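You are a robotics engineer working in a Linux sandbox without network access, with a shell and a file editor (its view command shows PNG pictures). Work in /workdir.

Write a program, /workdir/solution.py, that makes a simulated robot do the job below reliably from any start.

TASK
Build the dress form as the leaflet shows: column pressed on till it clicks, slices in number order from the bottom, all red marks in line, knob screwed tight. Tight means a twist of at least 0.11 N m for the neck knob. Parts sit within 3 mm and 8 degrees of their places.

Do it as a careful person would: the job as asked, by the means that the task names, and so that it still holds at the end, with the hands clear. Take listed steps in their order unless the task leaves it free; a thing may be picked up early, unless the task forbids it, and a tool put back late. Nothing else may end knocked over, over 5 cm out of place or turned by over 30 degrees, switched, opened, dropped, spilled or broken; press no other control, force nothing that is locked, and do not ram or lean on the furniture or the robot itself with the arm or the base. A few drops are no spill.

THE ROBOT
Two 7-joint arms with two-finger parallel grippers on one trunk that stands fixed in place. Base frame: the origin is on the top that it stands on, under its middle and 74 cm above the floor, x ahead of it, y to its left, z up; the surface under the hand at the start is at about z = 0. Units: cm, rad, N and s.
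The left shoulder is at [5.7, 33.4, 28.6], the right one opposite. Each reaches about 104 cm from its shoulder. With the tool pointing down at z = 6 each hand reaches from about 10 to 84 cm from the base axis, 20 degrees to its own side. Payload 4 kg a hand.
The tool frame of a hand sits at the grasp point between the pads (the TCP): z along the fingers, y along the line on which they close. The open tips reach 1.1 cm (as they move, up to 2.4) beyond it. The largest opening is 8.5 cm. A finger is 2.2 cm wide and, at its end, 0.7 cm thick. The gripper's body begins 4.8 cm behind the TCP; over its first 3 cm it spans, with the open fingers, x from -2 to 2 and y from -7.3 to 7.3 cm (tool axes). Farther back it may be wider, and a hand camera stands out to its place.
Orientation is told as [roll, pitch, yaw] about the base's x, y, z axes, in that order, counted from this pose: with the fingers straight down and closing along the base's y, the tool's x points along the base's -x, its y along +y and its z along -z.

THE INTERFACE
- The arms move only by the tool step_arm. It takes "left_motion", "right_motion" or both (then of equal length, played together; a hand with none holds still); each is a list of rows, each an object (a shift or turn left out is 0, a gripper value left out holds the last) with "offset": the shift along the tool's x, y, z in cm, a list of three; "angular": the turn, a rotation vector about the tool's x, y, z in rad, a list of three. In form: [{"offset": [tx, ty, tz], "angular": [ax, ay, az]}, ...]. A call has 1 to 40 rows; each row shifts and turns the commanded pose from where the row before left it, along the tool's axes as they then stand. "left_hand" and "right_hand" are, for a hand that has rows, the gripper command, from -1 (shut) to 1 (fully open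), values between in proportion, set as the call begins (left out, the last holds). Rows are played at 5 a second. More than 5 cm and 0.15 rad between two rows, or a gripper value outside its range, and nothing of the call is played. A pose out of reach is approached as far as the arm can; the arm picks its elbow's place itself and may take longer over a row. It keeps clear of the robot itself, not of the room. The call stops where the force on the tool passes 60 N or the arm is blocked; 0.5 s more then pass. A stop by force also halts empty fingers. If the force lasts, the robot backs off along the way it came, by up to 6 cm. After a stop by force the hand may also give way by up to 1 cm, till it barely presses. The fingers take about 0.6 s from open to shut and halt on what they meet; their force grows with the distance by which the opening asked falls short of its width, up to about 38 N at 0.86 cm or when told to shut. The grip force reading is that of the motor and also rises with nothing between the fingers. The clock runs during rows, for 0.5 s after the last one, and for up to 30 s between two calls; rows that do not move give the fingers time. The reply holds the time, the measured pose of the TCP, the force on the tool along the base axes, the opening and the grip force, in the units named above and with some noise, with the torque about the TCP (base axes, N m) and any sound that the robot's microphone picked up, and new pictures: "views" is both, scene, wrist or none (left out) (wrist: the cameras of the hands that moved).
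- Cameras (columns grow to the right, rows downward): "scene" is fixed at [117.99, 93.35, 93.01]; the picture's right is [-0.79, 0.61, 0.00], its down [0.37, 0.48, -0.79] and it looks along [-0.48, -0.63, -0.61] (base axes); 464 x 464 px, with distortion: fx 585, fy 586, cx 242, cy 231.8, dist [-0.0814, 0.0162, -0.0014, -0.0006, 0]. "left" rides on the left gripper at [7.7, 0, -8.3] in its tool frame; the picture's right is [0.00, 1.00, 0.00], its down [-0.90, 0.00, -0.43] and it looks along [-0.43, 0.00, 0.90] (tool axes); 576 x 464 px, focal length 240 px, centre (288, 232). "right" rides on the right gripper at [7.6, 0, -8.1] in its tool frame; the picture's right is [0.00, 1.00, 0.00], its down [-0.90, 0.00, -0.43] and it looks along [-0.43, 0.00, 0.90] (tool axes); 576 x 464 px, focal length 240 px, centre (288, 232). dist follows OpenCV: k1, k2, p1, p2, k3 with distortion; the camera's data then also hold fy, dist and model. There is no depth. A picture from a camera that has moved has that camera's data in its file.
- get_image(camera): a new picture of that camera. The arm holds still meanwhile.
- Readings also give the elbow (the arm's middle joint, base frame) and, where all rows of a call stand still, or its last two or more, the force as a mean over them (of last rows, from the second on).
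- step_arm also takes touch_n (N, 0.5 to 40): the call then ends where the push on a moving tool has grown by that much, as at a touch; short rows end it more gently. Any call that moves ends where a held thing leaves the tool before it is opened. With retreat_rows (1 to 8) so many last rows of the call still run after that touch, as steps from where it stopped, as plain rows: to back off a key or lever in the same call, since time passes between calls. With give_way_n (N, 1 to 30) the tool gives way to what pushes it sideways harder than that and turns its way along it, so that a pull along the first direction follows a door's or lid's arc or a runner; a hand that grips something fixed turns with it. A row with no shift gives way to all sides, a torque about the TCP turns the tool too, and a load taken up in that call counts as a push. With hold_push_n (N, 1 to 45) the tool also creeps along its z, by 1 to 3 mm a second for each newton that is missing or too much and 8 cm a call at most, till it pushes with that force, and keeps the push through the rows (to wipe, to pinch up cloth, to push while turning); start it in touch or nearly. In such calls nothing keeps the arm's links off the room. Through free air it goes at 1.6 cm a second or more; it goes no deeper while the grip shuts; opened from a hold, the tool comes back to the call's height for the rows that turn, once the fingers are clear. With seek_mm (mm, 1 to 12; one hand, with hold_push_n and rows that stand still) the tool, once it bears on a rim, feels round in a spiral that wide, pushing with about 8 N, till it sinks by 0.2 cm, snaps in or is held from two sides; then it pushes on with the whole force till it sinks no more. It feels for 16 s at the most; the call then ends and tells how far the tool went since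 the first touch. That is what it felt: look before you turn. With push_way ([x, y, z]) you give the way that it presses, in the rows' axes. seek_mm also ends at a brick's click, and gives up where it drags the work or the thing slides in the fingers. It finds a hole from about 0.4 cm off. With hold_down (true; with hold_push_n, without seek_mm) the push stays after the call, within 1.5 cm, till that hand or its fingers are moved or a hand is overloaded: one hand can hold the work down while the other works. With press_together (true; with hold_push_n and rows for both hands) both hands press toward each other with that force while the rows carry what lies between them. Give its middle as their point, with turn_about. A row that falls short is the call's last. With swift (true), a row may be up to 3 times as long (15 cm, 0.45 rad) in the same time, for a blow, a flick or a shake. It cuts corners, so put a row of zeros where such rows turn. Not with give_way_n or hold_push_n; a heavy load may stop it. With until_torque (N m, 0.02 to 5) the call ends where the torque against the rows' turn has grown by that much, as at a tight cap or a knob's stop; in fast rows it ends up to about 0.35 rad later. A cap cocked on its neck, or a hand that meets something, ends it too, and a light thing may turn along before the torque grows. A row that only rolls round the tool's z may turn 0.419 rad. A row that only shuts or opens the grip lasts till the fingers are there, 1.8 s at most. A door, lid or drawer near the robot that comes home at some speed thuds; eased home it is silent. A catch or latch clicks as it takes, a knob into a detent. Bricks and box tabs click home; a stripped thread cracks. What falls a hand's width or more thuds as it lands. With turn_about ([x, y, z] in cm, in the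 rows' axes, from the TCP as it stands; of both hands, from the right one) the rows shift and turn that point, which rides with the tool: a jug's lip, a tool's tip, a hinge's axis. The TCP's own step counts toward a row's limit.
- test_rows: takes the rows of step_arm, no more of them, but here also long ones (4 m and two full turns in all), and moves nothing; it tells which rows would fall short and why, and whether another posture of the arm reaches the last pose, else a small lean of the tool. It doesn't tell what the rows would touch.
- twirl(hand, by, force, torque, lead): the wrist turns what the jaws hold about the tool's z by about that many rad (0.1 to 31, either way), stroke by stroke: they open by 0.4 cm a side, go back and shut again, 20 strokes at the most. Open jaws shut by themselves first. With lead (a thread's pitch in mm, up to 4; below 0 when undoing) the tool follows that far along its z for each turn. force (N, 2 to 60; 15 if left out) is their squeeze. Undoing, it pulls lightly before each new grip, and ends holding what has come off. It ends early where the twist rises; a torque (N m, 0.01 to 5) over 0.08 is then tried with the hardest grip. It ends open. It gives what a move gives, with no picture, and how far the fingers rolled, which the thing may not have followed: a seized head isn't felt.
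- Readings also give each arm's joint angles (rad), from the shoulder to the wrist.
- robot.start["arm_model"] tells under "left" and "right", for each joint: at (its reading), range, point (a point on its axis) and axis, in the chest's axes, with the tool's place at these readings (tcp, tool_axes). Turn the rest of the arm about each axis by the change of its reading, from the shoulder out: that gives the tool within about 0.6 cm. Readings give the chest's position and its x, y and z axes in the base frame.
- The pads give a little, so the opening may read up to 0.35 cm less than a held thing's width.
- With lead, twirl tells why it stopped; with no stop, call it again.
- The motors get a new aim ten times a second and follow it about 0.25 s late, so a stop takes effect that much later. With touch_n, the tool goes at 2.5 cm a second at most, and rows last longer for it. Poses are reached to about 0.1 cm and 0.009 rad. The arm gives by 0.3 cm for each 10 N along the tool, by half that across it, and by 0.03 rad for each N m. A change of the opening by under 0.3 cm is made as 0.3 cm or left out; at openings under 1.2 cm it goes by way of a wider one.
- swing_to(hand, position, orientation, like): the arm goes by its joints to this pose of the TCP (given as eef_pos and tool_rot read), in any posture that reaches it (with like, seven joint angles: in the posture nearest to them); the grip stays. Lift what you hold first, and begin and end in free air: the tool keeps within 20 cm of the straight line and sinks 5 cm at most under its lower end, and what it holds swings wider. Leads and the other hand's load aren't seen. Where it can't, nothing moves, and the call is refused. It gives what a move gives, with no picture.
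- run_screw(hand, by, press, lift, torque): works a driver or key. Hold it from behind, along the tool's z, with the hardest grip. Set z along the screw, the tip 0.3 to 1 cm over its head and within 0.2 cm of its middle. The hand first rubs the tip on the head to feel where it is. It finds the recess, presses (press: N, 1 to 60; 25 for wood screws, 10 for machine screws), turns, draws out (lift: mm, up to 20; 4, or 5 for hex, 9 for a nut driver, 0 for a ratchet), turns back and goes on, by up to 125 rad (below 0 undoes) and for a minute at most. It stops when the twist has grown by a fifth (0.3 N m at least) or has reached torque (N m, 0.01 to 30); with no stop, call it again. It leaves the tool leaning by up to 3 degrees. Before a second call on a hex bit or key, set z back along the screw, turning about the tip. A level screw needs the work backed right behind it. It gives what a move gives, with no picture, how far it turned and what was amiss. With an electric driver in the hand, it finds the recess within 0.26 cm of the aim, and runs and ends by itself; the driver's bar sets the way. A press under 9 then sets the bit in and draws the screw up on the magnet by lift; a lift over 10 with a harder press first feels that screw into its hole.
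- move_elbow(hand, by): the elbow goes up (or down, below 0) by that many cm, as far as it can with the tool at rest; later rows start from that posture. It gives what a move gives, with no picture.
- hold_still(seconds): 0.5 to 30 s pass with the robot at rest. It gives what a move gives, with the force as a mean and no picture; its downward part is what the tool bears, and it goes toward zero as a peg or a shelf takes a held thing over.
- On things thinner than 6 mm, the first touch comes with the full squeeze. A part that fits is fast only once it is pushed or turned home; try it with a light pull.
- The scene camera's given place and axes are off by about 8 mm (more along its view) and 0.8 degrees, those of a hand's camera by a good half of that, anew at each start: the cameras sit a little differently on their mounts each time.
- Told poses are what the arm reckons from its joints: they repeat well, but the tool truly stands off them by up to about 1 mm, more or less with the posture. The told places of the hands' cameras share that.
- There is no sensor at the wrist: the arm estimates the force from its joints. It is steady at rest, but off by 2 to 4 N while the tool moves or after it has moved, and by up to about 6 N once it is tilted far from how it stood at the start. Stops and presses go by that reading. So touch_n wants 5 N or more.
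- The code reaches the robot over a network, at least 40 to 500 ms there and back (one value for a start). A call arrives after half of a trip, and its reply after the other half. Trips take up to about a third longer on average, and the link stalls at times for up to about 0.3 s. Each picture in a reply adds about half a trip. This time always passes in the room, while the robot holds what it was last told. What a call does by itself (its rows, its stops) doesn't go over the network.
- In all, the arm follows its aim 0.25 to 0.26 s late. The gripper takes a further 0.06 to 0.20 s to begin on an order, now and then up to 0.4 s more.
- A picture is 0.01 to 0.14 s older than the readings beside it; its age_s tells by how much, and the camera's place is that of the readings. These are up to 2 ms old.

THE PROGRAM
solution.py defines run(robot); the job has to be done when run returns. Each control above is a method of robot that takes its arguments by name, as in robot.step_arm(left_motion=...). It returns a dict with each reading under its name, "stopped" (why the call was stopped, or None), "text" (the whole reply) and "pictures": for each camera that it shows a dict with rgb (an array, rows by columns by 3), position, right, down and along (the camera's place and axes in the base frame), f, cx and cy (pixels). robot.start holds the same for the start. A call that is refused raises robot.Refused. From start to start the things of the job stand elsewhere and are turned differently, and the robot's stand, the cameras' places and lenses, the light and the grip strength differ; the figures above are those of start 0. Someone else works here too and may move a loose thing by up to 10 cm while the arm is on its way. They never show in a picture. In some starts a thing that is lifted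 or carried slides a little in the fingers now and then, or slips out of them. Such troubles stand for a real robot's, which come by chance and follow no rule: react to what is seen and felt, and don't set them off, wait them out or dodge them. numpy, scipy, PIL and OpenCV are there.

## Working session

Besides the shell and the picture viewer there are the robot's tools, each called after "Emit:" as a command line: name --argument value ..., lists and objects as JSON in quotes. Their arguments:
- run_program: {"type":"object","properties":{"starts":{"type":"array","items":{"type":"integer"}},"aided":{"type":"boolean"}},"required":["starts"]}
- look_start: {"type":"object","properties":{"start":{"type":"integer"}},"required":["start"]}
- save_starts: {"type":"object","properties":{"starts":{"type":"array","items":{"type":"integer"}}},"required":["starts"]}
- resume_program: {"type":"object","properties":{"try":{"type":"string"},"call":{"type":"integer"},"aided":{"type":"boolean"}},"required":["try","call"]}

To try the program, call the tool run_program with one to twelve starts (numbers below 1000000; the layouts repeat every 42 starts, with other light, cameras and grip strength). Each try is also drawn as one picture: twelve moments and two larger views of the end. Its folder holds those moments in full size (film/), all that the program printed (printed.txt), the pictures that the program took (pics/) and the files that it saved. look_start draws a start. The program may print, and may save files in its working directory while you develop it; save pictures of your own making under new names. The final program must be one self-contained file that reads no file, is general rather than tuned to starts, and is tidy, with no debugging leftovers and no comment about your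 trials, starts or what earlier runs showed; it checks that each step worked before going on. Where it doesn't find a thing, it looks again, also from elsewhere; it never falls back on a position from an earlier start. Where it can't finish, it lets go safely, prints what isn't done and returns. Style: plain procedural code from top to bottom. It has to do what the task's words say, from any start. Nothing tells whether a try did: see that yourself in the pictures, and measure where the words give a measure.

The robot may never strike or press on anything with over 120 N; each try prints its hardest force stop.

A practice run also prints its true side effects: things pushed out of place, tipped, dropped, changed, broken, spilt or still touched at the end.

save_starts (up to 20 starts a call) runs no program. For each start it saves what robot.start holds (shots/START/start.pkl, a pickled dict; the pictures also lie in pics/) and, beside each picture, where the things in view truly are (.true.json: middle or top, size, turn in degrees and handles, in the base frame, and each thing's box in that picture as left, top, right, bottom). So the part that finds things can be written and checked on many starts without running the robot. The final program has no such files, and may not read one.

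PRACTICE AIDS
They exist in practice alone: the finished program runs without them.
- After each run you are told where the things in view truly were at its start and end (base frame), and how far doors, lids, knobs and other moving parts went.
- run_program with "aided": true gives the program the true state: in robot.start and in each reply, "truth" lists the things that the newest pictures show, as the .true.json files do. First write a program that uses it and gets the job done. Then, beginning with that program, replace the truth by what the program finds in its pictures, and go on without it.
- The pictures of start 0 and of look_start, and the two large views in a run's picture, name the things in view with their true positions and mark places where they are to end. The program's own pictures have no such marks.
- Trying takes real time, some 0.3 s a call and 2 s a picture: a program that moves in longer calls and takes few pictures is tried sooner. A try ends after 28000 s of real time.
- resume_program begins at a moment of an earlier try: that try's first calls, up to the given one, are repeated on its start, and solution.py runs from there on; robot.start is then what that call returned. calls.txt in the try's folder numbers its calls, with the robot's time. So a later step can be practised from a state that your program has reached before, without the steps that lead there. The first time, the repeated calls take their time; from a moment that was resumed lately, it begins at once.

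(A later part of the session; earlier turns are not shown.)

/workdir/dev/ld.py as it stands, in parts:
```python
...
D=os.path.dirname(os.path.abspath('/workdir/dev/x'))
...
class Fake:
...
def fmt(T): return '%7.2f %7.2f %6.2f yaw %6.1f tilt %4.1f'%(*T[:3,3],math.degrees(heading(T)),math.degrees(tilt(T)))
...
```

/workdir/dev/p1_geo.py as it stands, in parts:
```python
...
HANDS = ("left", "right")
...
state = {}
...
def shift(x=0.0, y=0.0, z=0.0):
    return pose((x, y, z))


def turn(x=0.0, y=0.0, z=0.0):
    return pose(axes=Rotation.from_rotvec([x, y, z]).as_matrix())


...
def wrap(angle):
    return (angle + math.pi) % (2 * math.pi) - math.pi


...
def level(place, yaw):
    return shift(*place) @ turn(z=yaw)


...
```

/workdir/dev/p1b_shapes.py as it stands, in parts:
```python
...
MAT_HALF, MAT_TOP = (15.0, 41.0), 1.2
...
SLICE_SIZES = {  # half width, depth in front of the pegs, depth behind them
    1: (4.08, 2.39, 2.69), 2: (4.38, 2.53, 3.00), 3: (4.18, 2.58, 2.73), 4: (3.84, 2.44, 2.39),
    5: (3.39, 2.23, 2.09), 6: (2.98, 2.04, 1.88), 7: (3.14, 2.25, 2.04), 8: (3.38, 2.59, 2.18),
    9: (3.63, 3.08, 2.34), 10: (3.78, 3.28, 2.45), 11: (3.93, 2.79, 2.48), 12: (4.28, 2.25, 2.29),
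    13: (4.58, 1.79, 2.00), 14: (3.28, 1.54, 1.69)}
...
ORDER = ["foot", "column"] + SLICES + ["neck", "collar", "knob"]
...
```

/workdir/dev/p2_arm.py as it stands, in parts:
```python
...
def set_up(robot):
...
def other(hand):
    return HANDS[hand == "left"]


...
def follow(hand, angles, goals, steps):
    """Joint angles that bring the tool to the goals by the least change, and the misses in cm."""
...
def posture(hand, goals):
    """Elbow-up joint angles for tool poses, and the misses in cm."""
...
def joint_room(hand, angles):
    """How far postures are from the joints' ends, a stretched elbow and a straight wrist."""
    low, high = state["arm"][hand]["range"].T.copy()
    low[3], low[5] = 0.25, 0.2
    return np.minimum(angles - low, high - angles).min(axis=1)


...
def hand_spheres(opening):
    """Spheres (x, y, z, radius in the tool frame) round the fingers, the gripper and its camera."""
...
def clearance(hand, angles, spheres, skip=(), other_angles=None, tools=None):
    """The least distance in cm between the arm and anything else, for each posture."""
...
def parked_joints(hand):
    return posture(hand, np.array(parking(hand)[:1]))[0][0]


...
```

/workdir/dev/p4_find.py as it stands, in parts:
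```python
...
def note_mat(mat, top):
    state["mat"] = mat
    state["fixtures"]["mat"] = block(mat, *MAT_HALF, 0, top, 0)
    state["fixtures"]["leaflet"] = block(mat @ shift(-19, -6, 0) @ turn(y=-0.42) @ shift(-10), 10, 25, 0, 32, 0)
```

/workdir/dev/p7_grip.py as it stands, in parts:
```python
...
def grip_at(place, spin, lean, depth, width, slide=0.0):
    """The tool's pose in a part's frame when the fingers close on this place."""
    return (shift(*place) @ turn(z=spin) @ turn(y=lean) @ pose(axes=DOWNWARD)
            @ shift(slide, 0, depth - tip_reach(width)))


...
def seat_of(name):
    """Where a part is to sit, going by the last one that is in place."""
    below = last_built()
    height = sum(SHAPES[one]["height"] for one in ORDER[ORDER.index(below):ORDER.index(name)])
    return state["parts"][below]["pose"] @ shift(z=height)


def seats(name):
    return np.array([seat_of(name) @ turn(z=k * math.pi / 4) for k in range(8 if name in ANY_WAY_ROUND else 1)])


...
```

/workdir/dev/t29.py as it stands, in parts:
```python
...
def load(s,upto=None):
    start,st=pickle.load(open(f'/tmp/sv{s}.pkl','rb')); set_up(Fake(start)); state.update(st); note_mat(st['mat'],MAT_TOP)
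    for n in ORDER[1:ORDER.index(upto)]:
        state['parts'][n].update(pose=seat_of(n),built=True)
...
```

View /workdir/start0/pics/000_scene.png

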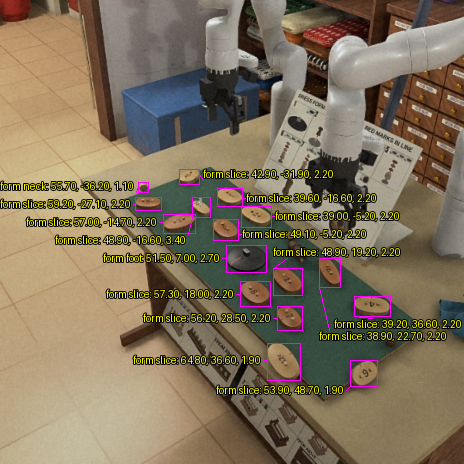

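```bash
cd /workdir; cut -c1-230 runs/011_start3/printed.txt | head -150
```

```text
   6.1 swing left [ 0.1   0.45  0.93  1.33 -0.35  1.53 -2.35] [-0.47  0.36 -0.    1.31  0.    1.47 -2.67]
  24.8 swing left [-0.85  0.17 -0.78  1.92  0.14  0.98  0.  ] [-0.16  0.1  -0.    1.94 -0.02  0.97  0.16]
  51.4 swing left [-0.95  0.47 -0.8   1.28  0.34  1.52  2.53] [-0.47  0.36  0.    1.31  0.    1.48  2.81]
  60.7 swing right [ 0.75  0.41  0.78  1.63 -0.31  1.09  0.09] [ 0.21  0.35  0.    1.61  0.04  1.05 -0.22]
  82.1 survey 12 [('foot', 0.7), ('slice 9', 0.66), ('slice 13', 0.66), ('neck', 0.64), ('collar', 0.6)] [array([0.587, 0.012]), array([0.155, 0.01 ])]
 109.4 confirm column column 0.78
 115.6 pick column left [57.54 31.67 2.68 yaw 177.6 tilt 84.0] 0.1 0.77 slant 1.57 open 2.0
 121.8    shut 3.8 3.76 44.3 [ 1.08 -0.5   0.62] [1.8, 0.4, 1.7]
 128.0    in hand [-1.22  0.91  0.95] [32.29  1.9  15.16] 0.7
 131.8 put down column [47.88 -8.08 2.69 yaw -175.1 tilt 84.3] None [ 1.69 -0.67  1.5 ] [1.7, -0.1, 1.4]
 141.0 confirm column column 0.74
 145.0 pick column left [48.17 -8.33 2.65 yaw -121.5 tilt 83.8] 0.03 0.73 slant 1.57 open 2.0
 151.2    shut 3.72 3.76 44.6 [-0.12  0.05  0.09] [1.0, 0.1, -0.2]
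 156.1    in hand [0.1  0.37 0.28] [14.71 -9.   19.68] 0.66
 160.1 put down column [47.92 -7.67 2.69 yaw -128.2 tilt 84.3] None [-0.33 -0.21 -0.64] [1.4, 0.0, 0.1]
 169.7 confirm column column 0.68
 178.2 swing left [-0.03  0.41  0.72  1.32 -0.27  1.52  0.66] [-0.48  0.37 -0.    1.3  -0.01  1.48  0.42]
 183.1 pick column right [47.99 -7.61 2.67 yaw 51.3 tilt 84.1] 0.14 0.67 slant 0.85 open 2.0
 189.1    shut 3.72 3.76 44.0 [0.06 1.01 0.51] [1.0, 0.0, 0.3]
 195.4    in hand [-0.78  0.23 -0.8 ] [-15.11 -50.73 -45.42] 0.65
 199.1 put down column [50.11 -8.10 1.20 yaw -30.0 tilt 0.0] None [-0.51  0.89  1.83] [-2.4, -0.4, 5.2]
 209.7 confirm column column 0.75
 215.3 pick column right [50.24 -8.08 1.24 yaw 150.5 tilt 0.8] 0.08 0.74 slant 0.0 open 2.0
 221.2    shut 3.76 3.76 44.6 [ 0.09 -0.21  0.84] [0.9, -1.0, 2.1]
 226.9    in hand [ 0.77 -0.06  0.53] [ 7.94 -0.86 -5.34] 0.75
 226.9    stack foot [56.65 11.99 1.18 yaw 90.1 tilt 0.2] [ 0.83  0.63 -0.23] 0.9
 231.7    steer 1 [ 0.1  -0.21 -0.27] [-0.92 -5.05 -3.71]
 234.1    down [ 0.1  -0.11 11.33] True [-0.2, -0.8, 1.0] stopped in row 8 (right hand): the force on the tool changed
 238.5    seek [-0.1  -0.41  0.03] [-0.3, 0.5, 1.7] the right tool went since the first touch: [-0.04, -0.05, -1.19] / heard: snap / stopped in row 10 (right hand): it sank and bears again, or is held from two sides; the commanded
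 245.1    placed [56.68 12.00 2.91 yaw 90.3 tilt 0.4] [0.26 0.03 1.14] 0.64
 260.7 pick slice 1 left [54.00 24.20 1.24 yaw 84.2 tilt 0.4] 0.16 0.93 slant 0.0 open 1.2
 266.6    shut 5.08 5.08 44.7 [ 0.39 -0.34  0.  ] [1.4, 0.4, 1.6]
 271.9    in hand [-0.01  0.77  0.64] [ 1.56 -2.12  1.16] 0.82
 271.9    stack column [56.50 11.97 2.79 yaw 90.2 tilt 0.1] [-1.53 -0.28 -0.08] 0.53
 276.3    steer 1 [-0.24  0.09  0.33] [-0.47 -2.63 -1.16]
 278.4    down [ 0.26 -0.01 -0.37] False [2.4, 0.7, 1.2] 
 284.8    placed [56.46 11.92 7.27 yaw 90.2 tilt 0.2] [-0.41 -0.44 -0.35] 0.96
 290.9 pick slice 2 left [44.19 -0.19 1.19 yaw 97.1 tilt 0.3] 0.05 0.95 slant 0.0 open 1.2
 296.8    shut 5.56 5.53 44.7 [-0.27 -0.49  1.04] [-1.3, -0.2, 2.8]
 301.5    in hand [-0.61 -0.37  0.18] [-2.09 -2.57  2.56] 0.84
 301.5    stack slice 1 [56.46 11.93 7.30 yaw 90.3 tilt 0.1] [-0.39 -0.31  0.03] 0.95
 306.3    steer 0 [ 0.43 -0.23  0.75] [-1.19  0.96 -1.59]
 308.4    down [ 0.13 -0.03 -0.15] False [1.3, 0.9, 0.8] 
 314.8    placed [56.52 11.87 8.45 yaw 90.4 tilt 0.8] [ 0.58 -0.66 -0.49] 0.94
 331.1 pick slice 3 right [63.94 -11.71 1.22 yaw 87.2 tilt 0.1] 0.19 0.71 slant 0.0 open 1.2
 337.6    shut 5.36 5.31 44.2 [0.33 0.29 0.45] [0.3, 0.2, 3.3]
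 342.7    in hand [-0.54  1.02 -0.09] [-6.85  7.82  4.42] 0.9
 342.7    stack slice 2 [56.65 11.82 8.53 yaw 90.3 tilt 0.3] [ 1.92 -1.19  0.25] 0.95
 346.0    steer 0 [ 0.15  0.12 -0.64] [ 3.53 -1.55 -5.41]
 348.1    down [0.05 0.52 0.26] False [-1.0, 0.3, 2.9] 
 356.2    placed [56.62 11.83 9.71 yaw 90.2 tilt 0.2] [-0.32  0.09  0.12] 0.95
 372.1 pick slice 4 left [39.42 38.24 1.21 yaw -149.9 tilt 0.5] 0.13 0.95 slant 0.12 open 1.2
 378.3    shut 4.84 4.83 44.8 [ 1.13 -0.38 -0.25] [1.4, 0.6, -0.9]
 385.7    in hand [ 1.54  1.79 -0.14] [ 5.68 -7.03 17.63] 0.75
 385.7    stack slice 3 [56.47 11.88 9.71 yaw 90.2 tilt 0.1] [-1.9   0.62  0.12] 0.93
 390.2    steer 1 [-0.02  0.18 -0.35] [-0.29 -2.98 -2.42]
 392.4    down [ 0.08 -0.02 -0.65] False [1.1, -0.3, 1.2] 
 398.6    placed [56.47 11.85 11.00 yaw 89.3 tilt 0.6] [ 0.06 -0.29  1.02] 0.87
 407.7 pick slice 5 left [64.84 -2.48 1.24 yaw 27.5 tilt 0.5] 0.02 0.94 slant 0.0 open 1.2
 413.9    shut 4.36 4.32 44.7 [ 1.09 -0.36  0.2 ] [0.8, 2.2, -0.1]
 419.7    in hand [-0.06  0.56  0.98] [0.49 0.51 5.28] 0.89
 419.7    stack slice 4 [56.54 11.92 10.90 yaw 90.6 tilt 0.1] [0.72 0.46 0.01] 0.81
 425.5    steer 1 [-0.41 -0.34  0.39] [1.66 0.   3.12]
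 427.6    down [-0.31 -0.34 -0.41] False [1.0, 0.5, -0.4] 
 434.1    placed [56.39 11.84 12.87 yaw 90.6 tilt 1.7] [-1.48 -0.8   7.68] 0.66
 441.5 pick slice 6 left [59.31 48.82 1.25 yaw 138.5 tilt 0.3] 0.06 0.94 slant 0.0 open 1.2
 447.1    shut 3.96 3.92 44.2 [1.81 0.49 0.52] [1.0, -0.1, 0.9]
 453.4    in hand [ 0.11  1.69 -0.04] [ 5.69 14.35 -1.96] 0.75
 453.4    stack slice 5 [56.53 11.85 12.11 yaw 91.3 tilt 0.2] [-0.02 -0.69  0.07] 0.73
 457.9    steer 1 [0.11 0.12 0.  ] [ 4.29 -2.4  -2.24]
 460.1    down [ 0.51 -0.08  0.7 ] False [-1.1, 0.8, 5.2] 
 466.1    placed [56.56 11.78 13.30 yaw 91.3 tilt 0.7] [ 0.24 -0.7   0.04] 0.93
 472.4 pick slice 7 left [54.00 35.60 1.20 yaw 97.0 tilt 0.4] 0.05 0.92 slant 0.0 open 1.2
 478.1    shut 4.28 4.29 44.9 [ 1.27 -0.21  0.77] [1.1, -0.7, 0.9]
 484.5    in hand [-0.76  1.36  1.17] [-0.51  2.84 -6.13] 0.81
 484.5    stack slice 6 [56.58 11.74 13.32 yaw 91.5 tilt 0.2] [ 0.51 -1.14  0.17] 0.87
 487.7    steer 0 [-0.09 -0.09 -1.22] [-0.9   4.29  1.63]
 489.8    down [ 0.61 -0.19 -0.82] False [1.6, -0.3, 1.1] 
 496.2    placed [56.54 11.69 14.65 yaw 89.8 tilt 0.9] [-0.43 -0.51  1.55] 0.79
 515.9 pick slice 8 right [52.59 -29.25 1.07 yaw 134.8 tilt 21.8] 0.17 0.91 slant 0.3 open 1.2
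 521.9    shut 4.8 4.77 44.5 [-0.46  1.14 -0.78] [-0.3, 0.2, 2.1]
 528.3    in hand [-0.24 -0.82  0.36] [-1.25  3.14  5.71] 0.67
 528.3    stack slice 7 [56.82 11.80 14.48 yaw 91.6 tilt 0.2] [ 2.38  0.56 -0.23] 0.89
 532.9    steer 1 [ 0.05 -0.46 -0.81] [ 1.48 -0.52  2.16]
 535.0    down [-0.25 -0.46 -0.31] False [-0.6, 0.3, 3.9] 
 541.8    placed [56.85 11.78 15.71 yaw 91.7 tilt 0.1] [ 0.27 -0.21  0.06] 0.93
 556.1 swing left [-0.35  1.02 -0.73  1.13  0.51  1.16  1.27] [-0.04  0.9  -0.    1.15 -0.16  1.1   1.68]
 558.0 pick slice 9 left [66.71 24.09 1.18 yaw -89.0 tilt 0.1] 0.05 0.96 slant 0.0 open 1.2
 564.1    shut 5.44 5.42 44.6 [ 0.64  0.27 -0.58] [-0.1, 0.3, 0.3]
 573.3    in hand [-1.68 -0.9   0.27] [-5.9   6.7   3.85] 0.82
 573.3    stack slice 8 [56.62 11.74 15.69 yaw 91.8 tilt 0.2] [-2.02 -0.58 -0.11] 0.92
 576.4    steer 0 [-0.04  0.01 -0.21] [-1.87 -3.15  2.25]
 578.5    down [-0.24 -0.09 -0.31] False [0.0, 0.8, 0.3] 
 585.5    placed [56.59 11.69 16.86 yaw 92.1 tilt 0.1] [-0.35 -0.53 -0.38] 0.97
 594.5 swing left [ 0.09  0.44  0.91  1.34 -0.34  1.53 -0.87] [-0.48  0.36 -0.    1.31 -0.    1.47 -1.18]
 606.8 pick slice 10 right [69.13 -21.61 1.19 yaw 82.3 tilt 21.3] 0.06 0.92 slant 0.3 open 0.94
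 612.7    shut 7.6 7.56 44.7 [-0.45  0.17  0.67] [-0.9, -0.3, 1.7]
 619.6    in hand [-0.13  0.35  0.75] [-0.15 -0.59  4.1 ] 0.79
 619.6    stack slice 9 [56.74 11.72 16.92 yaw 91.5 tilt 0.1] [ 1.19 -0.19  0.17] 0.83
 626.3    steer 1 [ 0.28  0.11 -0.59] [-1.52 -0.51  3.85]
 628.5    down [ 0.48 -0.19 -0.99] False [-1.3, 0.0, 1.7] 
 634.8    placed [56.70 11.71 18.11 yaw 91.4 tilt 0.4] [-0.37 -0.09  0.07] 0.89
 642.3 pick slice 11 right [54.14 -0.29 1.23 yaw 84.2 tilt 0.2] 0.03 0.91 slant 0.12 open 1.2
 648.4    shut 5.28 5.27 44.4 [-1.04  0.23 -0.19] [-1.1, -1.4, 0.9]
 653.3    in hand [ 0.07 -0.76  0.24] [ 0.66 13.97 -3.42] 0.83
 653.3    stack slice 10 [56.69 11.60 18.12 yaw 91.6 tilt 0.2] [-0.53 -1.24  0.19] 0.92
 658.2    steer 1 [-0.26  0.06 -0.4 ] [-0.86  1.44  1.24]
 660.3    down [-0.46  0.36  0.  ] False [0.2, -0.7, 2.8] 
 666.9    placed [56.64 11.59 19.31 yaw 91.2 tilt 0.4] [-0.47 -0.06  0.08] 0.9
 678.8 pick slice 12 left [67.39 37.49 1.19 yaw -173.8 tilt 0.2] 0.03 0.94 slant 0.0 open 1.2
 684.5    shut 4.56 4.54 43.8 [ 0.89 -0.43  0.78] [1.6, -1.6, -0.3]
 691.0    in hand [1.57 1.01 0.17] [1.55 8.46 2.89] 0.73
 691.0    stack slice 11 [56.49 11.63 19.29 yaw 91.2 tilt 0.1] [-2.01  0.34 -0.08] 0.91
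 696.8    steer 1 [ 0.51 -0.42  1.16] [-3.59 -1.97 -3.07]
 698.9    down [-0.19 -0.02 -0.14] False [1.9, 0.6, -0.3] 
 705.3    placed [56.46 11.65 20.43 yaw 91.0 tilt 0.5] [-0.3   0.17 -0.65] 0.92
 709.1 swing left [-0.14  0.64 -0.78  1.2   0.44  1.46  0.97] [0.26 0.53 0.   1.22 0.   1.39 1.29]
 714.8 pick slice 13 left [41.89 19.50 1.16 yaw -92.6 tilt 0.5] 0.05 0.86 slant 0.12 open 1.2
 720.9    shut 3.8 3.79 44.7 [ 0.68  0.42 -0.34] [2.6, 0.3, 2.1]
 729.8    in hand [-1.45 -1.08  0.26] [-6.67 12.78 -0.87] 0.89
 729.8    stack slice 12 [56.48 11.67 20.48 yaw 91.0 tilt 0.0] [-0.05  0.37 -0.21] 0.89
 733.1    steer 0 [ 0.01 -0.43 -0.91] [ 2.06 -5.42  4.52]
 735.2    down [ 0.61  0.27 -0.61] False [0.4, -0.9, 2.5] 
 741.5    placed [56.56 11.67 21.63 yaw 91.3 tilt 0.6] [ 0.77  0.05 -0.71] 0.84
 745.4 swing left [ 0.79  0.7   0.75  1.02 -0.58  1.55 -1.77] [ 0.46  0.64 -0.    1.   -0.12  1.45 -2.04]
 753.1 pick slice 14 left [52.14 -20.43 1.25 yaw 161.9 tilt 0.2] 0.07 0.92 slant 0.12 open 1.2
 759.7    shut 3.24 3.23 44.8 [ 0.55 -0.89  0.4 ] [1.0, 0.9, 1.0]
 766.7    in hand [0.95 1.58 1.11] [ 10.01 -10.58   1.77] 0.7
 766.7    stack slice 13 [56.49 11.62 21.68 yaw 91.3 tilt 0.0] [ 0.1  -0.42 -0.17] 0.79
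 772.7    steer 1 [-0.1  -0.03 -0.17] [-3.94  2.17 -4.46]
 774.8    down [ 0.8   0.07 -0.57] False [2.2, 0.8, 3.6] 
 781.0    placed [56.52 11.70 22.85 yaw 91.1 tilt 0.3] [ 0.31  0.77 -0.52] 0.97
 789.0 swing left [-0.93  0.46 -0.74  1.28  0.3   1.51  1.76] [-0.48  0.36 -0.    1.31 -0.01  1.47  2.02]
 796.0 confirm neck neck 0.91
 800.8 pick neck right [61.91 -26.95 1.20 yaw -81.0 tilt 0.1] 0.01 0.72 slant 0.15 open 2.0
 808.1    shut 2.28 2.4 44.6 [-0.85  0.84 -0.54] [0.0, -0.2, 1.5]
 814.2    in hand [0.16 0.34 1.26] [ 13.45  24.96 -12.61] 0.59
 814.2    stack slice 14 [56.69 11.69 22.91 yaw 91.0 tilt 0.2] [2.   0.66 0.1 ] 0.95
 820.7    steer 1 [-0.27  0.88 -0.62] [4.   0.13 1.44]
 825.3    down [ 0.73  0.78 -0.82] False [0.3, -1.4, 3.0] 
 831.9    placed [56.70 11.76 24.13 yaw -133.9 tilt 0.9] [0.03 0.68 0.35] 0.61
 838.4 confirm collar collar 0.76
 843.1 pick collar right [42.94 11.96 2.14 yaw -0.1 tilt 0.2] 0.03 0.89 slant 0.15 open 2.0
 848.9    shut 2.6 2.66 44.7 [ 0.71  0.62 -0.49] [-0.8, -0.9, 1.2]
 855.2    in hand [0.53 1.11 0.32] [ 17.59 -10.32  -6.65] 0.67
 855.2    stack neck [56.65 11.77 24.12 yaw -134.0 tilt 0.0] [-0.4   0.78  0.18] 0.53
 860.0    steer 1 [ 0.02  0.44 -1.76] [4.66 2.87 5.81]
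 862.4    down [ 0.92  0.14 -0.06] False [-0.7, 0.1, 3.8] 
 868.9    placed [56.72 11.77 26.13 yaw 2.2 tilt 0.9] [0.73 0.02 0.33] 0.88
 878.7 confirm knob knob 0.9
```

```bash
cd /workdir; cut -c1-330 runs/011_start3/printed.txt | tail -22; head -c 1500 runs/011_start3/calls.txt; wc -l runs/011_start3/calls.txt; nproc; free -g
```

```text
 820.7    steer 1 [-0.27  0.88 -0.62] [4.   0.13 1.44]
 825.3    down [ 0.73  0.78 -0.82] False [0.3, -1.4, 3.0] 
 831.9    placed [56.70 11.76 24.13 yaw -133.9 tilt 0.9] [0.03 0.68 0.35] 0.61
 838.4 confirm collar collar 0.76
 843.1 pick collar right [42.94 11.96 2.14 yaw -0.1 tilt 0.2] 0.03 0.89 slant 0.15 open 2.0
 848.9    shut 2.6 2.66 44.7 [ 0.71  0.62 -0.49] [-0.8, -0.9, 1.2]
 855.2    in hand [0.53 1.11 0.32] [ 17.59 -10.32  -6.65] 0.67
 855.2    stack neck [56.65 11.77 24.12 yaw -134.0 tilt 0.0] [-0.4   0.78  0.18] 0.53
 860.0    steer 1 [ 0.02  0.44 -1.76] [4.66 2.87 5.81]
 862.4    down [ 0.92  0.14 -0.06] False [-0.7, 0.1, 3.8] 
 868.9    placed [56.72 11.77 26.13 yaw 2.2 tilt 0.9] [0.73 0.02 0.33] 0.88
 878.7 confirm knob knob 0.9
 883.1 pick knob left [44.61 49.53 1.18 yaw -91.2 tilt 0.4] 0.01 0.89 slant 0.0 open 2.0
 889.2    shut 2.4 2.48 45.0 [ 0.5  -0.64 -0.43] [0.0, -1.5, -0.3]
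 895.2    in hand [0.04 0.28 0.3 ] [-6.29 14.39 -4.46] 0.79
 895.2    stack collar [56.55 11.79 26.11 yaw 0.1 tilt 0.1] [-1.03  0.23  0.13] 0.82
 899.7    steer 1 [ 0.3  -0.09 -0.26] [ 1.06 -3.63  6.66]
 902.0    down [ 0.9  -0.39  5.44] True [0.7, 0.2, 0.3] stopped in row 6 (left hand): the force on the tool changed 
 962.8    twirl [-1.5   0.31  6.24] [1.0, 1.0, -1.1] fingers rolled: 14.312 / strokes: 6
1034.8    twirl [-0.1   3.21  5.34] [0.9, 0.0, -0.1] fingers rolled: 15.882 / strokes: 6
1088.6    twirl [-0.9   4.31  4.24] [1.9, 0.1, 0.3] fingers rolled: 8.43 / strokes: 5 / stopped: the twist at the wrist rose to the torque asked for
1094.8    placed [56.46 11.87 26.31 yaw -90.7 tilt 1.2] [-0.89  0.75 -1.54] 0.94
1 2.5 s step_arm
2 6.1 s swing_to
3 10.1 s step_arm
4 10.5 s get_image
5 11.2 s get_image
6 18.0 s step_arm
7 18.4 s get_image
8 21.0 s step_arm
9 21.3 s get_image
10 24.8 s swing_to
11 27.2 s step_arm
12 27.7 s get_image
13 30.0 s step_arm
14 30.4 s get_image
15 35.1 s step_arm
16 35.4 s get_image
17 43.1 s step_arm
18 43.6 s get_image
19 47.5 s step_arm
20 51.4 s swing_to
21 56.8 s step_arm
22 57.3 s get_image
23 60.7 s swing_to
24 63.0 s step_arm
25 63.3 s get_image
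26 66.2 s step_arm
27 66.5 s get_image
28 68.9 s step_arm
29 69.3 s get_image
30 74.0 s step_arm
31 74.4 s get_image
32 82.1 s step_arm
33 82.5 s get_image
34 103.5 s step_arm
35 106.5 s step_arm
36 106.8 s get_image
37 109.4 s step_arm
38 109.8 s get_image
39 115.6 s step_arm
40 116.0 s get_image
41 117.6 s step_arm
42 119.9 s step_arm
43 121.8 s step_arm
44 123.0 s step_arm
45 124.3 s step_arm
46 128.0 s step_arm
47 128.3 s get_image
48 129.7 s step_arm
49 131.8 s step_arm
50 133.7 s step_arm
51 135.0 s step_arm
52 136.0 s step_arm
53 138.1 s step_arm
54 138.5 s get_image
55 141.0 s step_arm
56 141.5 s get_image
57 145.0 s step_arm
58 145.4 s get_image
59 146.9 s step_arm
60 149.5 s step_arm
61 151.2 s step_arm
62 152.6 s step_arm
63 153.9 s step_arm
64 156.1 s step_arm
65 156.5 s get_image
66 157.9 s step_arm
67 160.1 s step_arm
68 162.0 s step_arm
69 163.5 s step_arm
70 164.6 s step_arm
71 166.7 s step_arm
72 167.1 s get_image
73 169.7 s step_arm
74 170.1 s get_image
75 175.2 s step_arm
76 178.2 s swing_to
479 runs/011_start3/calls.txt
2
               total        used        free      shared  buff/cache   available
Mem:               3           0           3           0           0           3
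Swap:              0           0           0
```

```bash
cd /workdir/dev; cat > t31.py <<'EOF'
exec(open('/workdir/dev/ld.py').read())
for s in map(int,sys.argv[1:]):
    f=f'/tmp/sv{s}.pkl'
    start,st=pickle.load(open(f,'rb')); set_up(Fake(start)); state.update(st); note_mat(st['mat'],MAT_TOP)
    if s==0: print(state['arm']['left']['range'].T)
    for n in ORDER[1:-1]:
        p=state['parts'][n]; p['pose']=seat_of(n); p['built']=True
    top=state['parts']['slice 14']['pose']; hw,fr,bk=SLICE_SIZES[14]
    print(s,fmt(top),'mat',fmt(state['mat']))
    for hand in HANDS:
        turns=seats('knob')@grip_at((0,0,1.15),0,0,0.7,2.48)
        theirs,miss=posture(other(hand),turns)
        out=[]
        for spin,width in ((0,fr+bk),(math.pi,fr+bk),(math.pi/2,2*hw),(-math.pi/2,2*hw)):
            for lean in (1.57,1.35,1.1,-1.57,-1.35,-1.1):
                g=top@shift(0,(bk-fr)/2*(width<4),0.25)@turn(z=spin)@shift(-0.8*np.sign(lean))@grip_at((0,0,0),0,lean,0,width,1.1*np.sign(lean))
                goals=np.array([g,g@shift(z=-7)])
                a,miss=posture(hand,goals); room=joint_room(hand,a).min()
                if miss.max()>0.15 or room<0.06: continue
                gap=min(clearance(hand,a,hand_spheres(width+2),['slice 12','slice 13','slice 14','neck','collar','knob'],t,goals).min() for t in theirs)
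                if gap>-1: out.append('%s%.0f/%.2f r%.2f g%.1f j%.1f,%.1f'%('S' if width<4 else 'L',math.degrees(spin),lean,room,gap,a[0,4],a[0,5]))
        print('   ',hand,' | '.join(out))
EOF
ls /tmp/sv*.pkl; OMP_NUM_THREADS=1 python3 t31.py 0 1 2 4 5 9
```

```text
/tmp/sv0.pkl
/tmp/sv1.pkl
/tmp/sv12.pkl
/tmp/sv13.pkl
/tmp/sv15.pkl
/tmp/sv16.pkl
/tmp/sv18.pkl
/tmp/sv19.pkl
/tmp/sv2.pkl
/tmp/sv4.pkl
/tmp/sv5.pkl
/tmp/sv9.pkl
[[-3.054 -2.199 -3.054  0.035 -3.054 -2.042 -3.054]
 [ 3.054  2.199  3.054  2.531  3.054  2.042  3.054]]
0   51.41    7.20  22.90 yaw   89.4 tilt  0.0 mat   48.90    7.37   0.00 yaw    0.1 tilt  0.0
    left S0/1.57 r0.30 g0.1 j-1.4,1.6 | S180/-1.57 r0.34 g2.0 j-1.4,1.6 | S180/-1.35 r0.49 g-0.7 j-1.3,1.5
    right S0/-1.57 r0.48 g2.0 j-1.7,1.5 | S0/-1.35 r0.68 g-0.7 j-1.6,1.3 | S180/1.57 r0.27 g0.1 j-1.7,1.5
1   49.58   10.10  22.90 yaw  156.4 tilt  0.0 mat   43.83    4.28   0.00 yaw   45.0 tilt  0.0
    left 
    right S0/1.57 r0.28 g-0.8 j1.4,1.7 | S180/-1.57 r0.28 g-0.8 j1.4,1.7
2   45.54    6.06  22.90 yaw  135.1 tilt  0.0 mat   43.72    4.32   0.00 yaw   44.9 tilt  0.0
    left 
    right 
4   49.14    2.53  22.90 yaw  135.4 tilt  0.0 mat   47.33    0.79   0.00 yaw   45.0 tilt  0.0
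    left 
    right 
5   56.57    1.99  22.90 yaw   90.3 tilt  0.0 mat   54.09    2.00   0.00 yaw    0.1 tilt  0.0
    left S0/1.57 r0.39 g0.1 j-1.5,1.6 | S180/-1.57 r0.39 g2.0 j-1.5,1.6 | S180/-1.35 r0.55 g-0.7 j-1.4,1.4
    right S0/-1.57 r0.42 g2.0 j-1.6,1.6 | S0/-1.35 r0.59 g-0.7 j-1.5,1.4 | S180/1.57 r0.42 g0.1 j-1.6,1.6
9   45.56    6.02  22.90 yaw  135.8 tilt  0.0 mat   43.77    4.27   0.00 yaw   44.9 tilt  0.0
    left 
    right 
```

```bash
cd /workdir/dev; cat > t32.py <<'EOF'
exec(open('/workdir/dev/ld.py').read())
for s in map(int,sys.argv[1:]):
    f=f'/tmp/sv{s}.pkl'
    start,st=pickle.load(open(f,'rb')); set_up(Fake(start)); state.update(st); note_mat(st['mat'],MAT_TOP)
    for n in ORDER[1:-1]:
        p=state['parts'][n]; p['pose']=seat_of(n); p['built']=True
    top=state['parts']['slice 14']['pose']; hw,fr,bk=SLICE_SIZES[14]
    print(s,fmt(top),'mat',fmt(state['mat']), [state['arm'][h]['points'][1].round(1) for h in HANDS])
    for hand in HANDS:
        turns=seats('knob')@grip_at((0,0,1.15),0,0,0.7,2.48)
        theirs,miss=posture(other(hand),turns)
        for spin,width in ((0,fr+bk),(math.pi,fr+bk),(math.pi/2,2*hw),(-math.pi/2,2*hw)):
          out=[]
          for lean in (1.57,1.2,-1.57,-1.2):
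                g=top@shift(0,(bk-fr)/2*(width<4),0.25)@turn(z=spin)@shift(-0.8*np.sign(lean))@grip_at((0,0,0),0,lean,0,width,1.1*np.sign(lean))
                goals=np.array([g,g@shift(z=-5)])
                a,miss=posture(hand,goals); room=joint_room(hand,a).min()
                sk=['slice 12','slice 13','slice 14','neck','collar','knob']
                gap=min(clearance(hand,a,hand_spheres(width+2),sk,t,goals).min() for t in theirs)
                gap0=clearance(hand,a,hand_spheres(width+2),sk,parked_joints(other(hand)),goals).min()
                if room>-0.15: out.append('%.2f m%.1f r%.2f g%.1f/%.1f j4 %.1f j6 %.1f'%(lean,miss.max(),room,gap0,gap,a[0,3],a[0,5]))
          if out: print('   ',hand,'%s%.0f'%('S' if width<4 else 'L',math.degrees(spin)),' | '.join(out))
EOF
OMP_NUM_THREADS=1 python3 t32.py 1 2 4; python3 - <<'EOF'
import json,glob
for s in range(20):
    for f in glob.glob(f'/workdir/shots/{s}/pics/*scene.true.json')+glob.glob(f'/workdir/shots/{s}/*scene.true.json'):
        d=json.load(open(f)); d=d if isinstance(d,list) else list(d.values())[-1]
        for t in d:
            if 'foot' in t['name']: print(s,t['centre'],t['yaw'],end=' | ')
EOF
```

```text
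1   49.58   10.10  22.90 yaw  156.4 tilt  0.0 mat   43.83    4.28   0.00 yaw   45.0 tilt  0.0 [array([ 5.9, 33.5, 28.6]), array([  6. , -33.6,  28.6])]
    left L90 1.57 m0.0 r-0.05 g-2.2/-2.2 j4 1.2 j6 2.0 | 1.20 m0.0 r0.15 g3.0/-3.7 j4 1.3 j6 1.8 | -1.57 m0.0 r0.07 g2.5/1.6 j4 1.4 j6 1.9 | -1.20 m0.0 r0.27 g3.0/-3.0 j4 1.4 j6 1.7
    left L-90 1.57 m0.0 r0.07 g2.5/-0.5 j4 1.4 j6 1.9 | 1.20 m0.0 r0.27 g3.0/-3.7 j4 1.4 j6 1.7 | -1.57 m0.0 r-0.05 g-2.2/-2.2 j4 1.2 j6 2.0 | -1.20 m0.0 r0.15 g3.0/-3.0 j4 1.3 j6 1.8
    right S0 1.57 m0.0 r0.30 g1.3/0.1 j4 1.3 j6 1.7 | 1.20 m0.0 r0.52 g2.6/-3.4 j4 1.3 j6 1.4
    right S180 -1.57 m0.0 r0.30 g1.3/1.0 j4 1.3 j6 1.7 | -1.20 m0.0 r0.52 g2.6/-2.6 j4 1.3 j6 1.4
    right L90 1.57 m0.0 r-0.05 g-2.2/-2.2 j4 2.2 j6 1.5 | 1.20 m0.0 r0.28 g3.0/-3.7 j4 2.1 j6 0.9
    right L-90 -1.57 m0.0 r0.20 g-2.2/-2.2 j4 2.2 j6 1.5 | -1.20 m0.0 r0.30 g3.0/-3.0 j4 2.1 j6 0.9
2   45.54    6.06  22.90 yaw  135.1 tilt  0.0 mat   43.72    4.32   0.00 yaw   44.9 tilt  0.0 [array([ 5.7, 33.5, 28.6]), array([  6.1, -33.5,  28.6])]
    left L90 1.57 m0.0 r0.17 g-9.0/-9.0 j4 1.6 j6 1.8 | 1.20 m0.0 r0.38 g3.0/-3.7 j4 1.6 j6 1.6 | -1.57 m0.0 r-0.14 g2.5/1.6 j4 1.1 j6 2.1 | -1.20 m0.0 r0.05 g3.0/-3.0 j4 1.2 j6 1.9
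    left L-90 1.57 m0.0 r-0.14 g2.5/-0.5 j4 1.1 j6 2.1 | 1.20 m0.0 r0.05 g3.0/-3.7 j4 1.2 j6 1.9 | -1.57 m0.0 r0.17 g-9.0/-9.0 j4 1.6 j6 1.8 | -1.20 m0.0 r0.38 g3.0/-3.0 j4 1.6 j6 1.6
    right S0 1.57 m0.0 r-0.02 g1.4/0.1 j4 1.0 j6 2.0 | 1.20 m0.0 r0.16 g1.2/-3.4 j4 1.1 j6 1.8 | -1.57 m0.0 r-0.03 g1.2/1.2 j4 1.0 j6 2.0 | -1.20 m0.0 r0.14 g2.8/-2.6 j4 1.1 j6 1.8
    right S180 1.57 m0.0 r-0.03 g1.2/0.1 j4 1.0 j6 2.0 | 1.20 m0.0 r0.14 g2.8/-3.4 j4 1.1 j6 1.8 | -1.57 m0.0 r-0.02 g1.4/1.1 j4 1.0 j6 2.0 | -1.20 m0.0 r0.16 g1.2/-2.6 j4 1.1 j6 1.8
    right L90 1.20 m0.0 r-0.08 g3.0/-3.7 j4 2.4 j6 0.9
    right L-90 -1.20 m0.0 r-0.07 g3.0/-3.0 j4 2.4 j6 0.9
4   49.14    2.53  22.90 yaw  135.4 tilt  0.0 mat   47.33    0.79   0.00 yaw   45.0 tilt  0.0 [array([ 5.8, 33.5, 28.6]), array([  6. , -33.5,  28.6])]
    left S0 1.20 m0.0 r-0.09 g2.8/-3.4 j4 2.5 j6 1.0
    left S180 -1.20 m0.0 r-0.09 g2.8/-2.6 j4 2.5 j6 1.0
    left L90 1.57 m0.0 r0.14 g-9.0/-9.0 j4 1.4 j6 1.8 | 1.20 m0.0 r0.34 g3.0/-3.7 j4 1.4 j6 1.6 | -1.20 m0.0 r0.01 g3.0/-3.0 j4 1.0 j6 1.9
    left L-90 1.20 m0.0 r0.01 g3.0/-3.7 j4 1.0 j6 1.9 | -1.57 m0.0 r0.14 g-9.0/-9.0 j4 1.4 j6 1.8 | -1.20 m0.0 r0.34 g3.0/-3.0 j4 1.4 j6 1.6
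    right S0 1.57 m0.0 r0.07 g2.2/0.1 j4 1.2 j6 1.9 | 1.20 m0.0 r0.26 g2.8/-3.4 j4 1.2 j6 1.7 | -1.57 m0.0 r-0.13 g-1.1/-1.1 j4 0.8 j6 2.1 | -1.20 m0.0 r0.02 g2.8/-2.6 j4 0.9 j6 1.9
    right S180 1.57 m0.0 r-0.13 g-1.1/-1.1 j4 0.8 j6 2.1 | 1.20 m0.0 r0.02 g2.8/-3.4 j4 0.9 j6 1.9 | -1.57 m0.0 r0.07 g2.2/2.0 j4 1.2 j6 1.9 | -1.20 m0.0 r0.26 g2.8/-2.6 j4 1.2 j6 1.7
    right L90 1.57 m0.0 r-0.14 g-9.0/-9.0 j4 2.5 j6 1.9 | 1.20 m0.0 r-0.02 g3.0/-3.7 j4 2.4 j6 0.9
    right L-90 -1.57 m0.0 r-0.14 g-9.0/-9.0 j4 2.5 j6 1.9 | -1.20 m0.0 r-0.00 g3.0/-3.0 j4 2.4 j6 0.9
0 [51.5, 7.0, 2.7] 90.0 | 1 [49.6, 10.1, 2.7] 158.0 | 2 [45.6, 6.0, 2.7] 135.0 | 3 [56.5, 12.0, 2.7] 90.0 | 4 [49.1, 2.5, 2.7] 135.0 | 5 [56.5, 2.0, 2.7] 90.0 | 6 [51.5, 7.0, 2.7] 90.0 | 7 [51.5, 7.0, 2.7] 90.0 | 8 [51.5, 7.0, 2.7] 90.0 | 9 [45.6, 6.0, 2.7] 135.0 | 10 [51.5, 7.0, 2.7] 90.0 | 11 [56.5, 2.0, 2.7] 90.0 | 12 [49.1, 2.5, 2.7] 135.0 | 13 [51.5, 7.0, 2.7] 90.0 | 14 [56.5, 2.0, 2.7] 90.0 | 15 [56.6, 1.4, 2.7] 90.0 | 16 [51.5, 7.0, 2.7] 90.0 | 17 [56.5, 2.0, 2.7] 90.0 | 18 [49.1, 2.5, 2.7] 135.0 | 19 [51.5, 7.0, 2.7] 90.0 | 
```

```bash
cd /workdir/dev; cat > t33.py <<'EOF'
exec(open('/workdir/dev/ld.py').read())
def swivelled(hand, goals, swivels):
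    angles, miss = posture(hand, goals)
    for _ in range(5):
        angles[:, 2] += swivels / 5
        angles, miss = follow(hand, angles, goals, 2)
    return wrap(angles), miss
start,st=pickle.load(open('/tmp/sv0.pkl','rb')); set_up(Fake(start)); state.update(st)
for p in state['parts'].values(): p['pose']=None
hw,fr,bk=SLICE_SIZES[14]
for (mx,my,myaw) in ((48.9,7.3,0),(54,2,0),(54,12,0),(43.8,4.3,45),(47.3,0.8,45),(43.8,-4.3,-45)):
  mat=level((mx,my,0),math.radians(myaw)); note_mat(mat,MAT_TOP)
  for yaw in (90,113,135,158,180,67,45,23):
    state['parts']['foot'].update(pose=mat@shift(2.6,0,1.2)@turn(z=math.radians(yaw)),built=True)
    for n in ORDER[1:]: state['parts'][n]['built']=False
    for n in ORDER[1:-1]:
        p=state['parts'][n]; p['pose']=seat_of(n); p['built']=True
    top=state['parts']['slice 14']['pose']
    res=[]
    for hand in HANDS:
        turns=seats('knob')@grip_at((0,0,1.15),0,0,0.7,2.48)
        theirs,miss=posture(other(hand),turns)
        G=[];D=[]
        for spin,width in ((0,fr+bk),(math.pi,fr+bk),(math.pi/2,2*hw),(-math.pi/2,2*hw)):
          for lean in (1.57,1.45,-1.57,-1.45):
            for sw in (0,-0.7,0.7,-1.4,1.4):
                G.append(top@shift(0,(bk-fr)/2*(width<4),0.25)@turn(z=spin)@shift(-0.8*np.sign(lean))@grip_at((0,0,0),0,lean,0,width,1.1*np.sign(lean))); D.append((spin,width,lean,sw))
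        G=np.array(G);D=np.array(D)
        sk=['slice 12','slice 13','slice 14','neck','collar','knob']
        room=np.full(len(G),9.);gap=room.copy()
        for goals in (G,G@shift(z=-6)):
            a,miss=swivelled(hand,goals,D[:,3])
            room=np.minimum(room,np.where(miss<0.15,joint_room(hand,a),-9))
            for t in theirs: gap=np.minimum(gap,clearance(hand,a,hand_spheres(6),sk,t,goals))
        for kind,sel in (('S',D[:,1]<4),('L',D[:,1]>4)):
            ok=sel&(room>0.1)&(gap>-0.5)
            if ok.any():
                k=np.argmax(np.where(ok,np.minimum(room,0.35)*4+np.minimum(gap,1.5)-0.1*np.abs(D[:,3]),-9))
                res.append('%s%s l%.2f sw%.1f(j3 %.1f) r%.2f g%.1f'%(hand[0],kind,D[k,2],D[k,3],a[k,2],room[k],gap[k]))
    print(mx,my,myaw,yaw,' | '.join(res))
EOF
OMP_NUM_THREADS=1 python3 t33.py
```

```text
48.9 7.3 0 90 lS l-1.57 sw0.0(j3 0.0) r0.36 g2.0 | rS l-1.57 sw0.0(j3 0.0) r0.48 g2.0
48.9 7.3 0 113 lS l-1.57 sw0.0(j3 0.0) r0.25 g2.0 | rS l-1.57 sw-0.7(j3 -0.3) r0.43 g2.0
48.9 7.3 0 135 lL l-1.45 sw0.7(j3 0.4) r0.48 g0.1 | rS l-1.45 sw0.7(j3 0.4) r0.16 g-0.3
48.9 7.3 0 158 lL l-1.57 sw-1.4(j3 -0.7) r0.43 g1.6 | rL l-1.57 sw0.0(j3 0.0) r0.24 g1.6
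48.9 7.3 0 180 lL l-1.57 sw0.0(j3 0.0) r0.36 g1.6 | rL l-1.57 sw0.0(j3 0.0) r0.49 g1.6
48.9 7.3 0 67 lS l-1.57 sw-1.4(j3 -0.7) r0.40 g2.0 | rS l-1.57 sw0.0(j3 0.0) r0.21 g2.0
48.9 7.3 0 45 lS l-1.45 sw0.7(j3 0.4) r0.47 g0.5 | rL l-1.45 sw0.7(j3 0.4) r0.17 g0.0
48.9 7.3 0 23 lL l-1.57 sw0.0(j3 0.0) r0.25 g1.6 | rL l-1.57 sw-0.7(j3 -0.3) r0.44 g1.6
54 2 0 90 lS l-1.57 sw0.0(j3 0.0) r0.39 g2.0 | rS l-1.57 sw0.0(j3 0.0) r0.43 g2.0
54 2 0 113 lS l-1.57 sw0.0(j3 0.0) r0.37 g2.0 | rS l-1.57 sw-1.4(j3 -0.7) r0.43 g2.0
54 2 0 135 lL l-1.45 sw0.7(j3 0.4) r0.42 g0.1 | rS l-1.45 sw0.7(j3 0.4) r0.32 g0.5
54 2 0 158 lL l-1.57 sw-1.4(j3 -0.7) r0.42 g1.6 | rL l-1.57 sw0.0(j3 0.0) r0.39 g1.6
54 2 0 180 lL l-1.57 sw0.0(j3 0.0) r0.40 g1.6 | rL l-1.57 sw0.0(j3 0.0) r0.44 g1.6
54 2 0 67 lS l-1.57 sw-1.4(j3 -0.7) r0.38 g2.0 | rS l-1.57 sw0.0(j3 0.0) r0.36 g2.0
54 2 0 45 lS l-1.45 sw0.7(j3 0.4) r0.41 g0.3 | rL l-1.45 sw0.7(j3 0.4) r0.34 g0.1
54 2 0 23 lL l-1.57 sw0.0(j3 0.0) r0.38 g1.6 | rL l-1.57 sw-1.4(j3 -0.7) r0.44 g1.6
54 12 0 90 rS l-1.57 sw0.0(j3 0.0) r0.53 g2.0
54 12 0 113 rS l-1.57 sw-0.7(j3 -0.3) r0.41 g2.0
54 12 0 135 
54 12 0 158 lL l-1.57 sw-1.4(j3 -0.7) r0.25 g-0.5 | rL l-1.57 sw0.0(j3 0.0) r0.44 g1.6
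54 12 0 180 rL l-1.57 sw0.0(j3 0.0) r0.54 g1.6
54 12 0 67 lS l-1.57 sw-1.4(j3 -0.7) r0.21 g0.1 | rS l-1.57 sw0.0(j3 0.0) r0.41 g2.0
54 12 0 45 
54 12 0 23 rL l-1.57 sw-0.7(j3 -0.3) r0.42 g1.6
43.8 4.3 45 90 lL l-1.45 sw-1.4(j3 -0.8) r0.14 g0.1 | rS l-1.45 sw-1.4(j3 -0.7) r0.24 g0.5
43.8 4.3 45 113 lL l-1.57 sw-0.7(j3 -0.3) r0.37 g1.6 | rS l-1.57 sw0.7(j3 0.3) r0.51 g2.0
43.8 4.3 45 135 lS l-1.57 sw-0.7(j3 -0.3) r0.10 g2.0 | lL l-1.57 sw0.0(j3 0.0) r0.40 g1.6 | rS l-1.57 sw0.0(j3 0.0) r0.48 g2.0 | rL l-1.45 sw0.0(j3 0.0) r0.49 g0.1
43.8 4.3 45 158 rL l-1.57 sw-0.7(j3 -0.3) r0.49 g1.6
43.8 4.3 45 180 lS l-1.45 sw-1.4(j3 -0.8) r0.12 g0.5 | rL l-1.45 sw-1.4(j3 -0.7) r0.26 g0.1
43.8 4.3 45 67 rS l-1.57 sw-0.7(j3 -0.3) r0.50 g2.0
43.8 4.3 45 45 lS l-1.57 sw0.0(j3 0.0) r0.39 g2.0 | lL l-1.57 sw-0.7(j3 -0.3) r0.10 g1.6 | rS l-1.45 sw0.0(j3 0.0) r0.49 g0.5 | rL l-1.57 sw0.0(j3 0.0) r0.48 g1.6
43.8 4.3 45 23 lS l-1.57 sw-0.7(j3 -0.3) r0.36 g2.0 | rL l-1.57 sw0.7(j3 0.3) r0.52 g1.6
47.3 0.8 45 90 rS l-1.57 sw0.7(j3 0.4) r0.21 g1.6
47.3 0.8 45 113 lL l-1.57 sw-0.7(j3 -0.3) r0.37 g1.6 | rS l-1.57 sw0.0(j3 0.0) r0.36 g2.0
47.3 0.8 45 135 lS l-1.57 sw0.0(j3 0.0) r0.22 g2.0 | lL l-1.57 sw0.0(j3 0.0) r0.41 g1.6 | rS l-1.57 sw0.0(j3 0.0) r0.38 g2.0 | rL l-1.45 sw0.0(j3 0.0) r0.56 g0.1
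47.3 0.8 45 158 lL l-1.57 sw0.0(j3 0.0) r0.15 g1.6 | rL l-1.57 sw-0.7(j3 -0.3) r0.42 g1.6
47.3 0.8 45 180 rL l-1.57 sw0.7(j3 0.4) r0.22 g1.6
47.3 0.8 45 67 lS l-1.57 sw0.0(j3 0.0) r0.16 g2.0 | rS l-1.57 sw-0.7(j3 -0.3) r0.42 g2.0
47.3 0.8 45 45 lS l-1.57 sw0.0(j3 0.0) r0.41 g2.0 | lL l-1.57 sw0.0(j3 0.0) r0.22 g1.6 | rS l-1.45 sw0.0(j3 0.0) r0.55 g0.5 | rL l-1.57 sw0.0(j3 0.0) r0.38 g1.6
47.3 0.8 45 23 lS l-1.57 sw-0.7(j3 -0.3) r0.36 g2.0 | rL l-1.57 sw0.0(j3 0.0) r0.36 g1.6
43.8 -4.3 -45 90 lS l-1.45 sw-1.4(j3 -0.7) r0.24 g0.5 | rL l-1.45 sw-1.4(j3 -0.8) r0.14 g0.1
43.8 -4.3 -45 113 lS l-1.57 sw-0.7(j3 -0.3) r0.50 g2.0
43.8 -4.3 -45 135 lS l-1.57 sw0.0(j3 0.0) r0.47 g2.0 | lL l-1.45 sw0.0(j3 0.0) r0.48 g0.1 | rS l-1.57 sw0.0(j3 0.0) r0.39 g2.0 | rL l-1.45 sw-1.4(j3 -0.7) r0.10 g0.1
43.8 -4.3 -45 158 lL l-1.57 sw0.7(j3 0.3) r0.51 g1.6 | rS l-1.57 sw-0.7(j3 -0.3) r0.34 g2.0
43.8 -4.3 -45 180 lL l-1.45 sw-1.4(j3 -0.7) r0.26 g0.1 | rS l-1.45 sw-1.4(j3 -0.8) r0.12 g0.5
43.8 -4.3 -45 67 lS l-1.57 sw0.7(j3 0.3) r0.51 g2.0 | rL l-1.57 sw-0.7(j3 -0.3) r0.37 g1.6
43.8 -4.3 -45 45 lS l-1.45 sw0.0(j3 0.0) r0.48 g0.5 | lL l-1.57 sw0.0(j3 0.0) r0.47 g1.6 | rS l-1.45 sw-1.4(j3 -0.7) r0.10 g0.5 | rL l-1.57 sw0.0(j3 0.0) r0.40 g1.6
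43.8 -4.3 -45 23 lL l-1.57 sw-0.7(j3 -0.3) r0.51 g1.6 | rL l-1.57 sw-1.4(j3 -0.6) r0.10 g1.6
```

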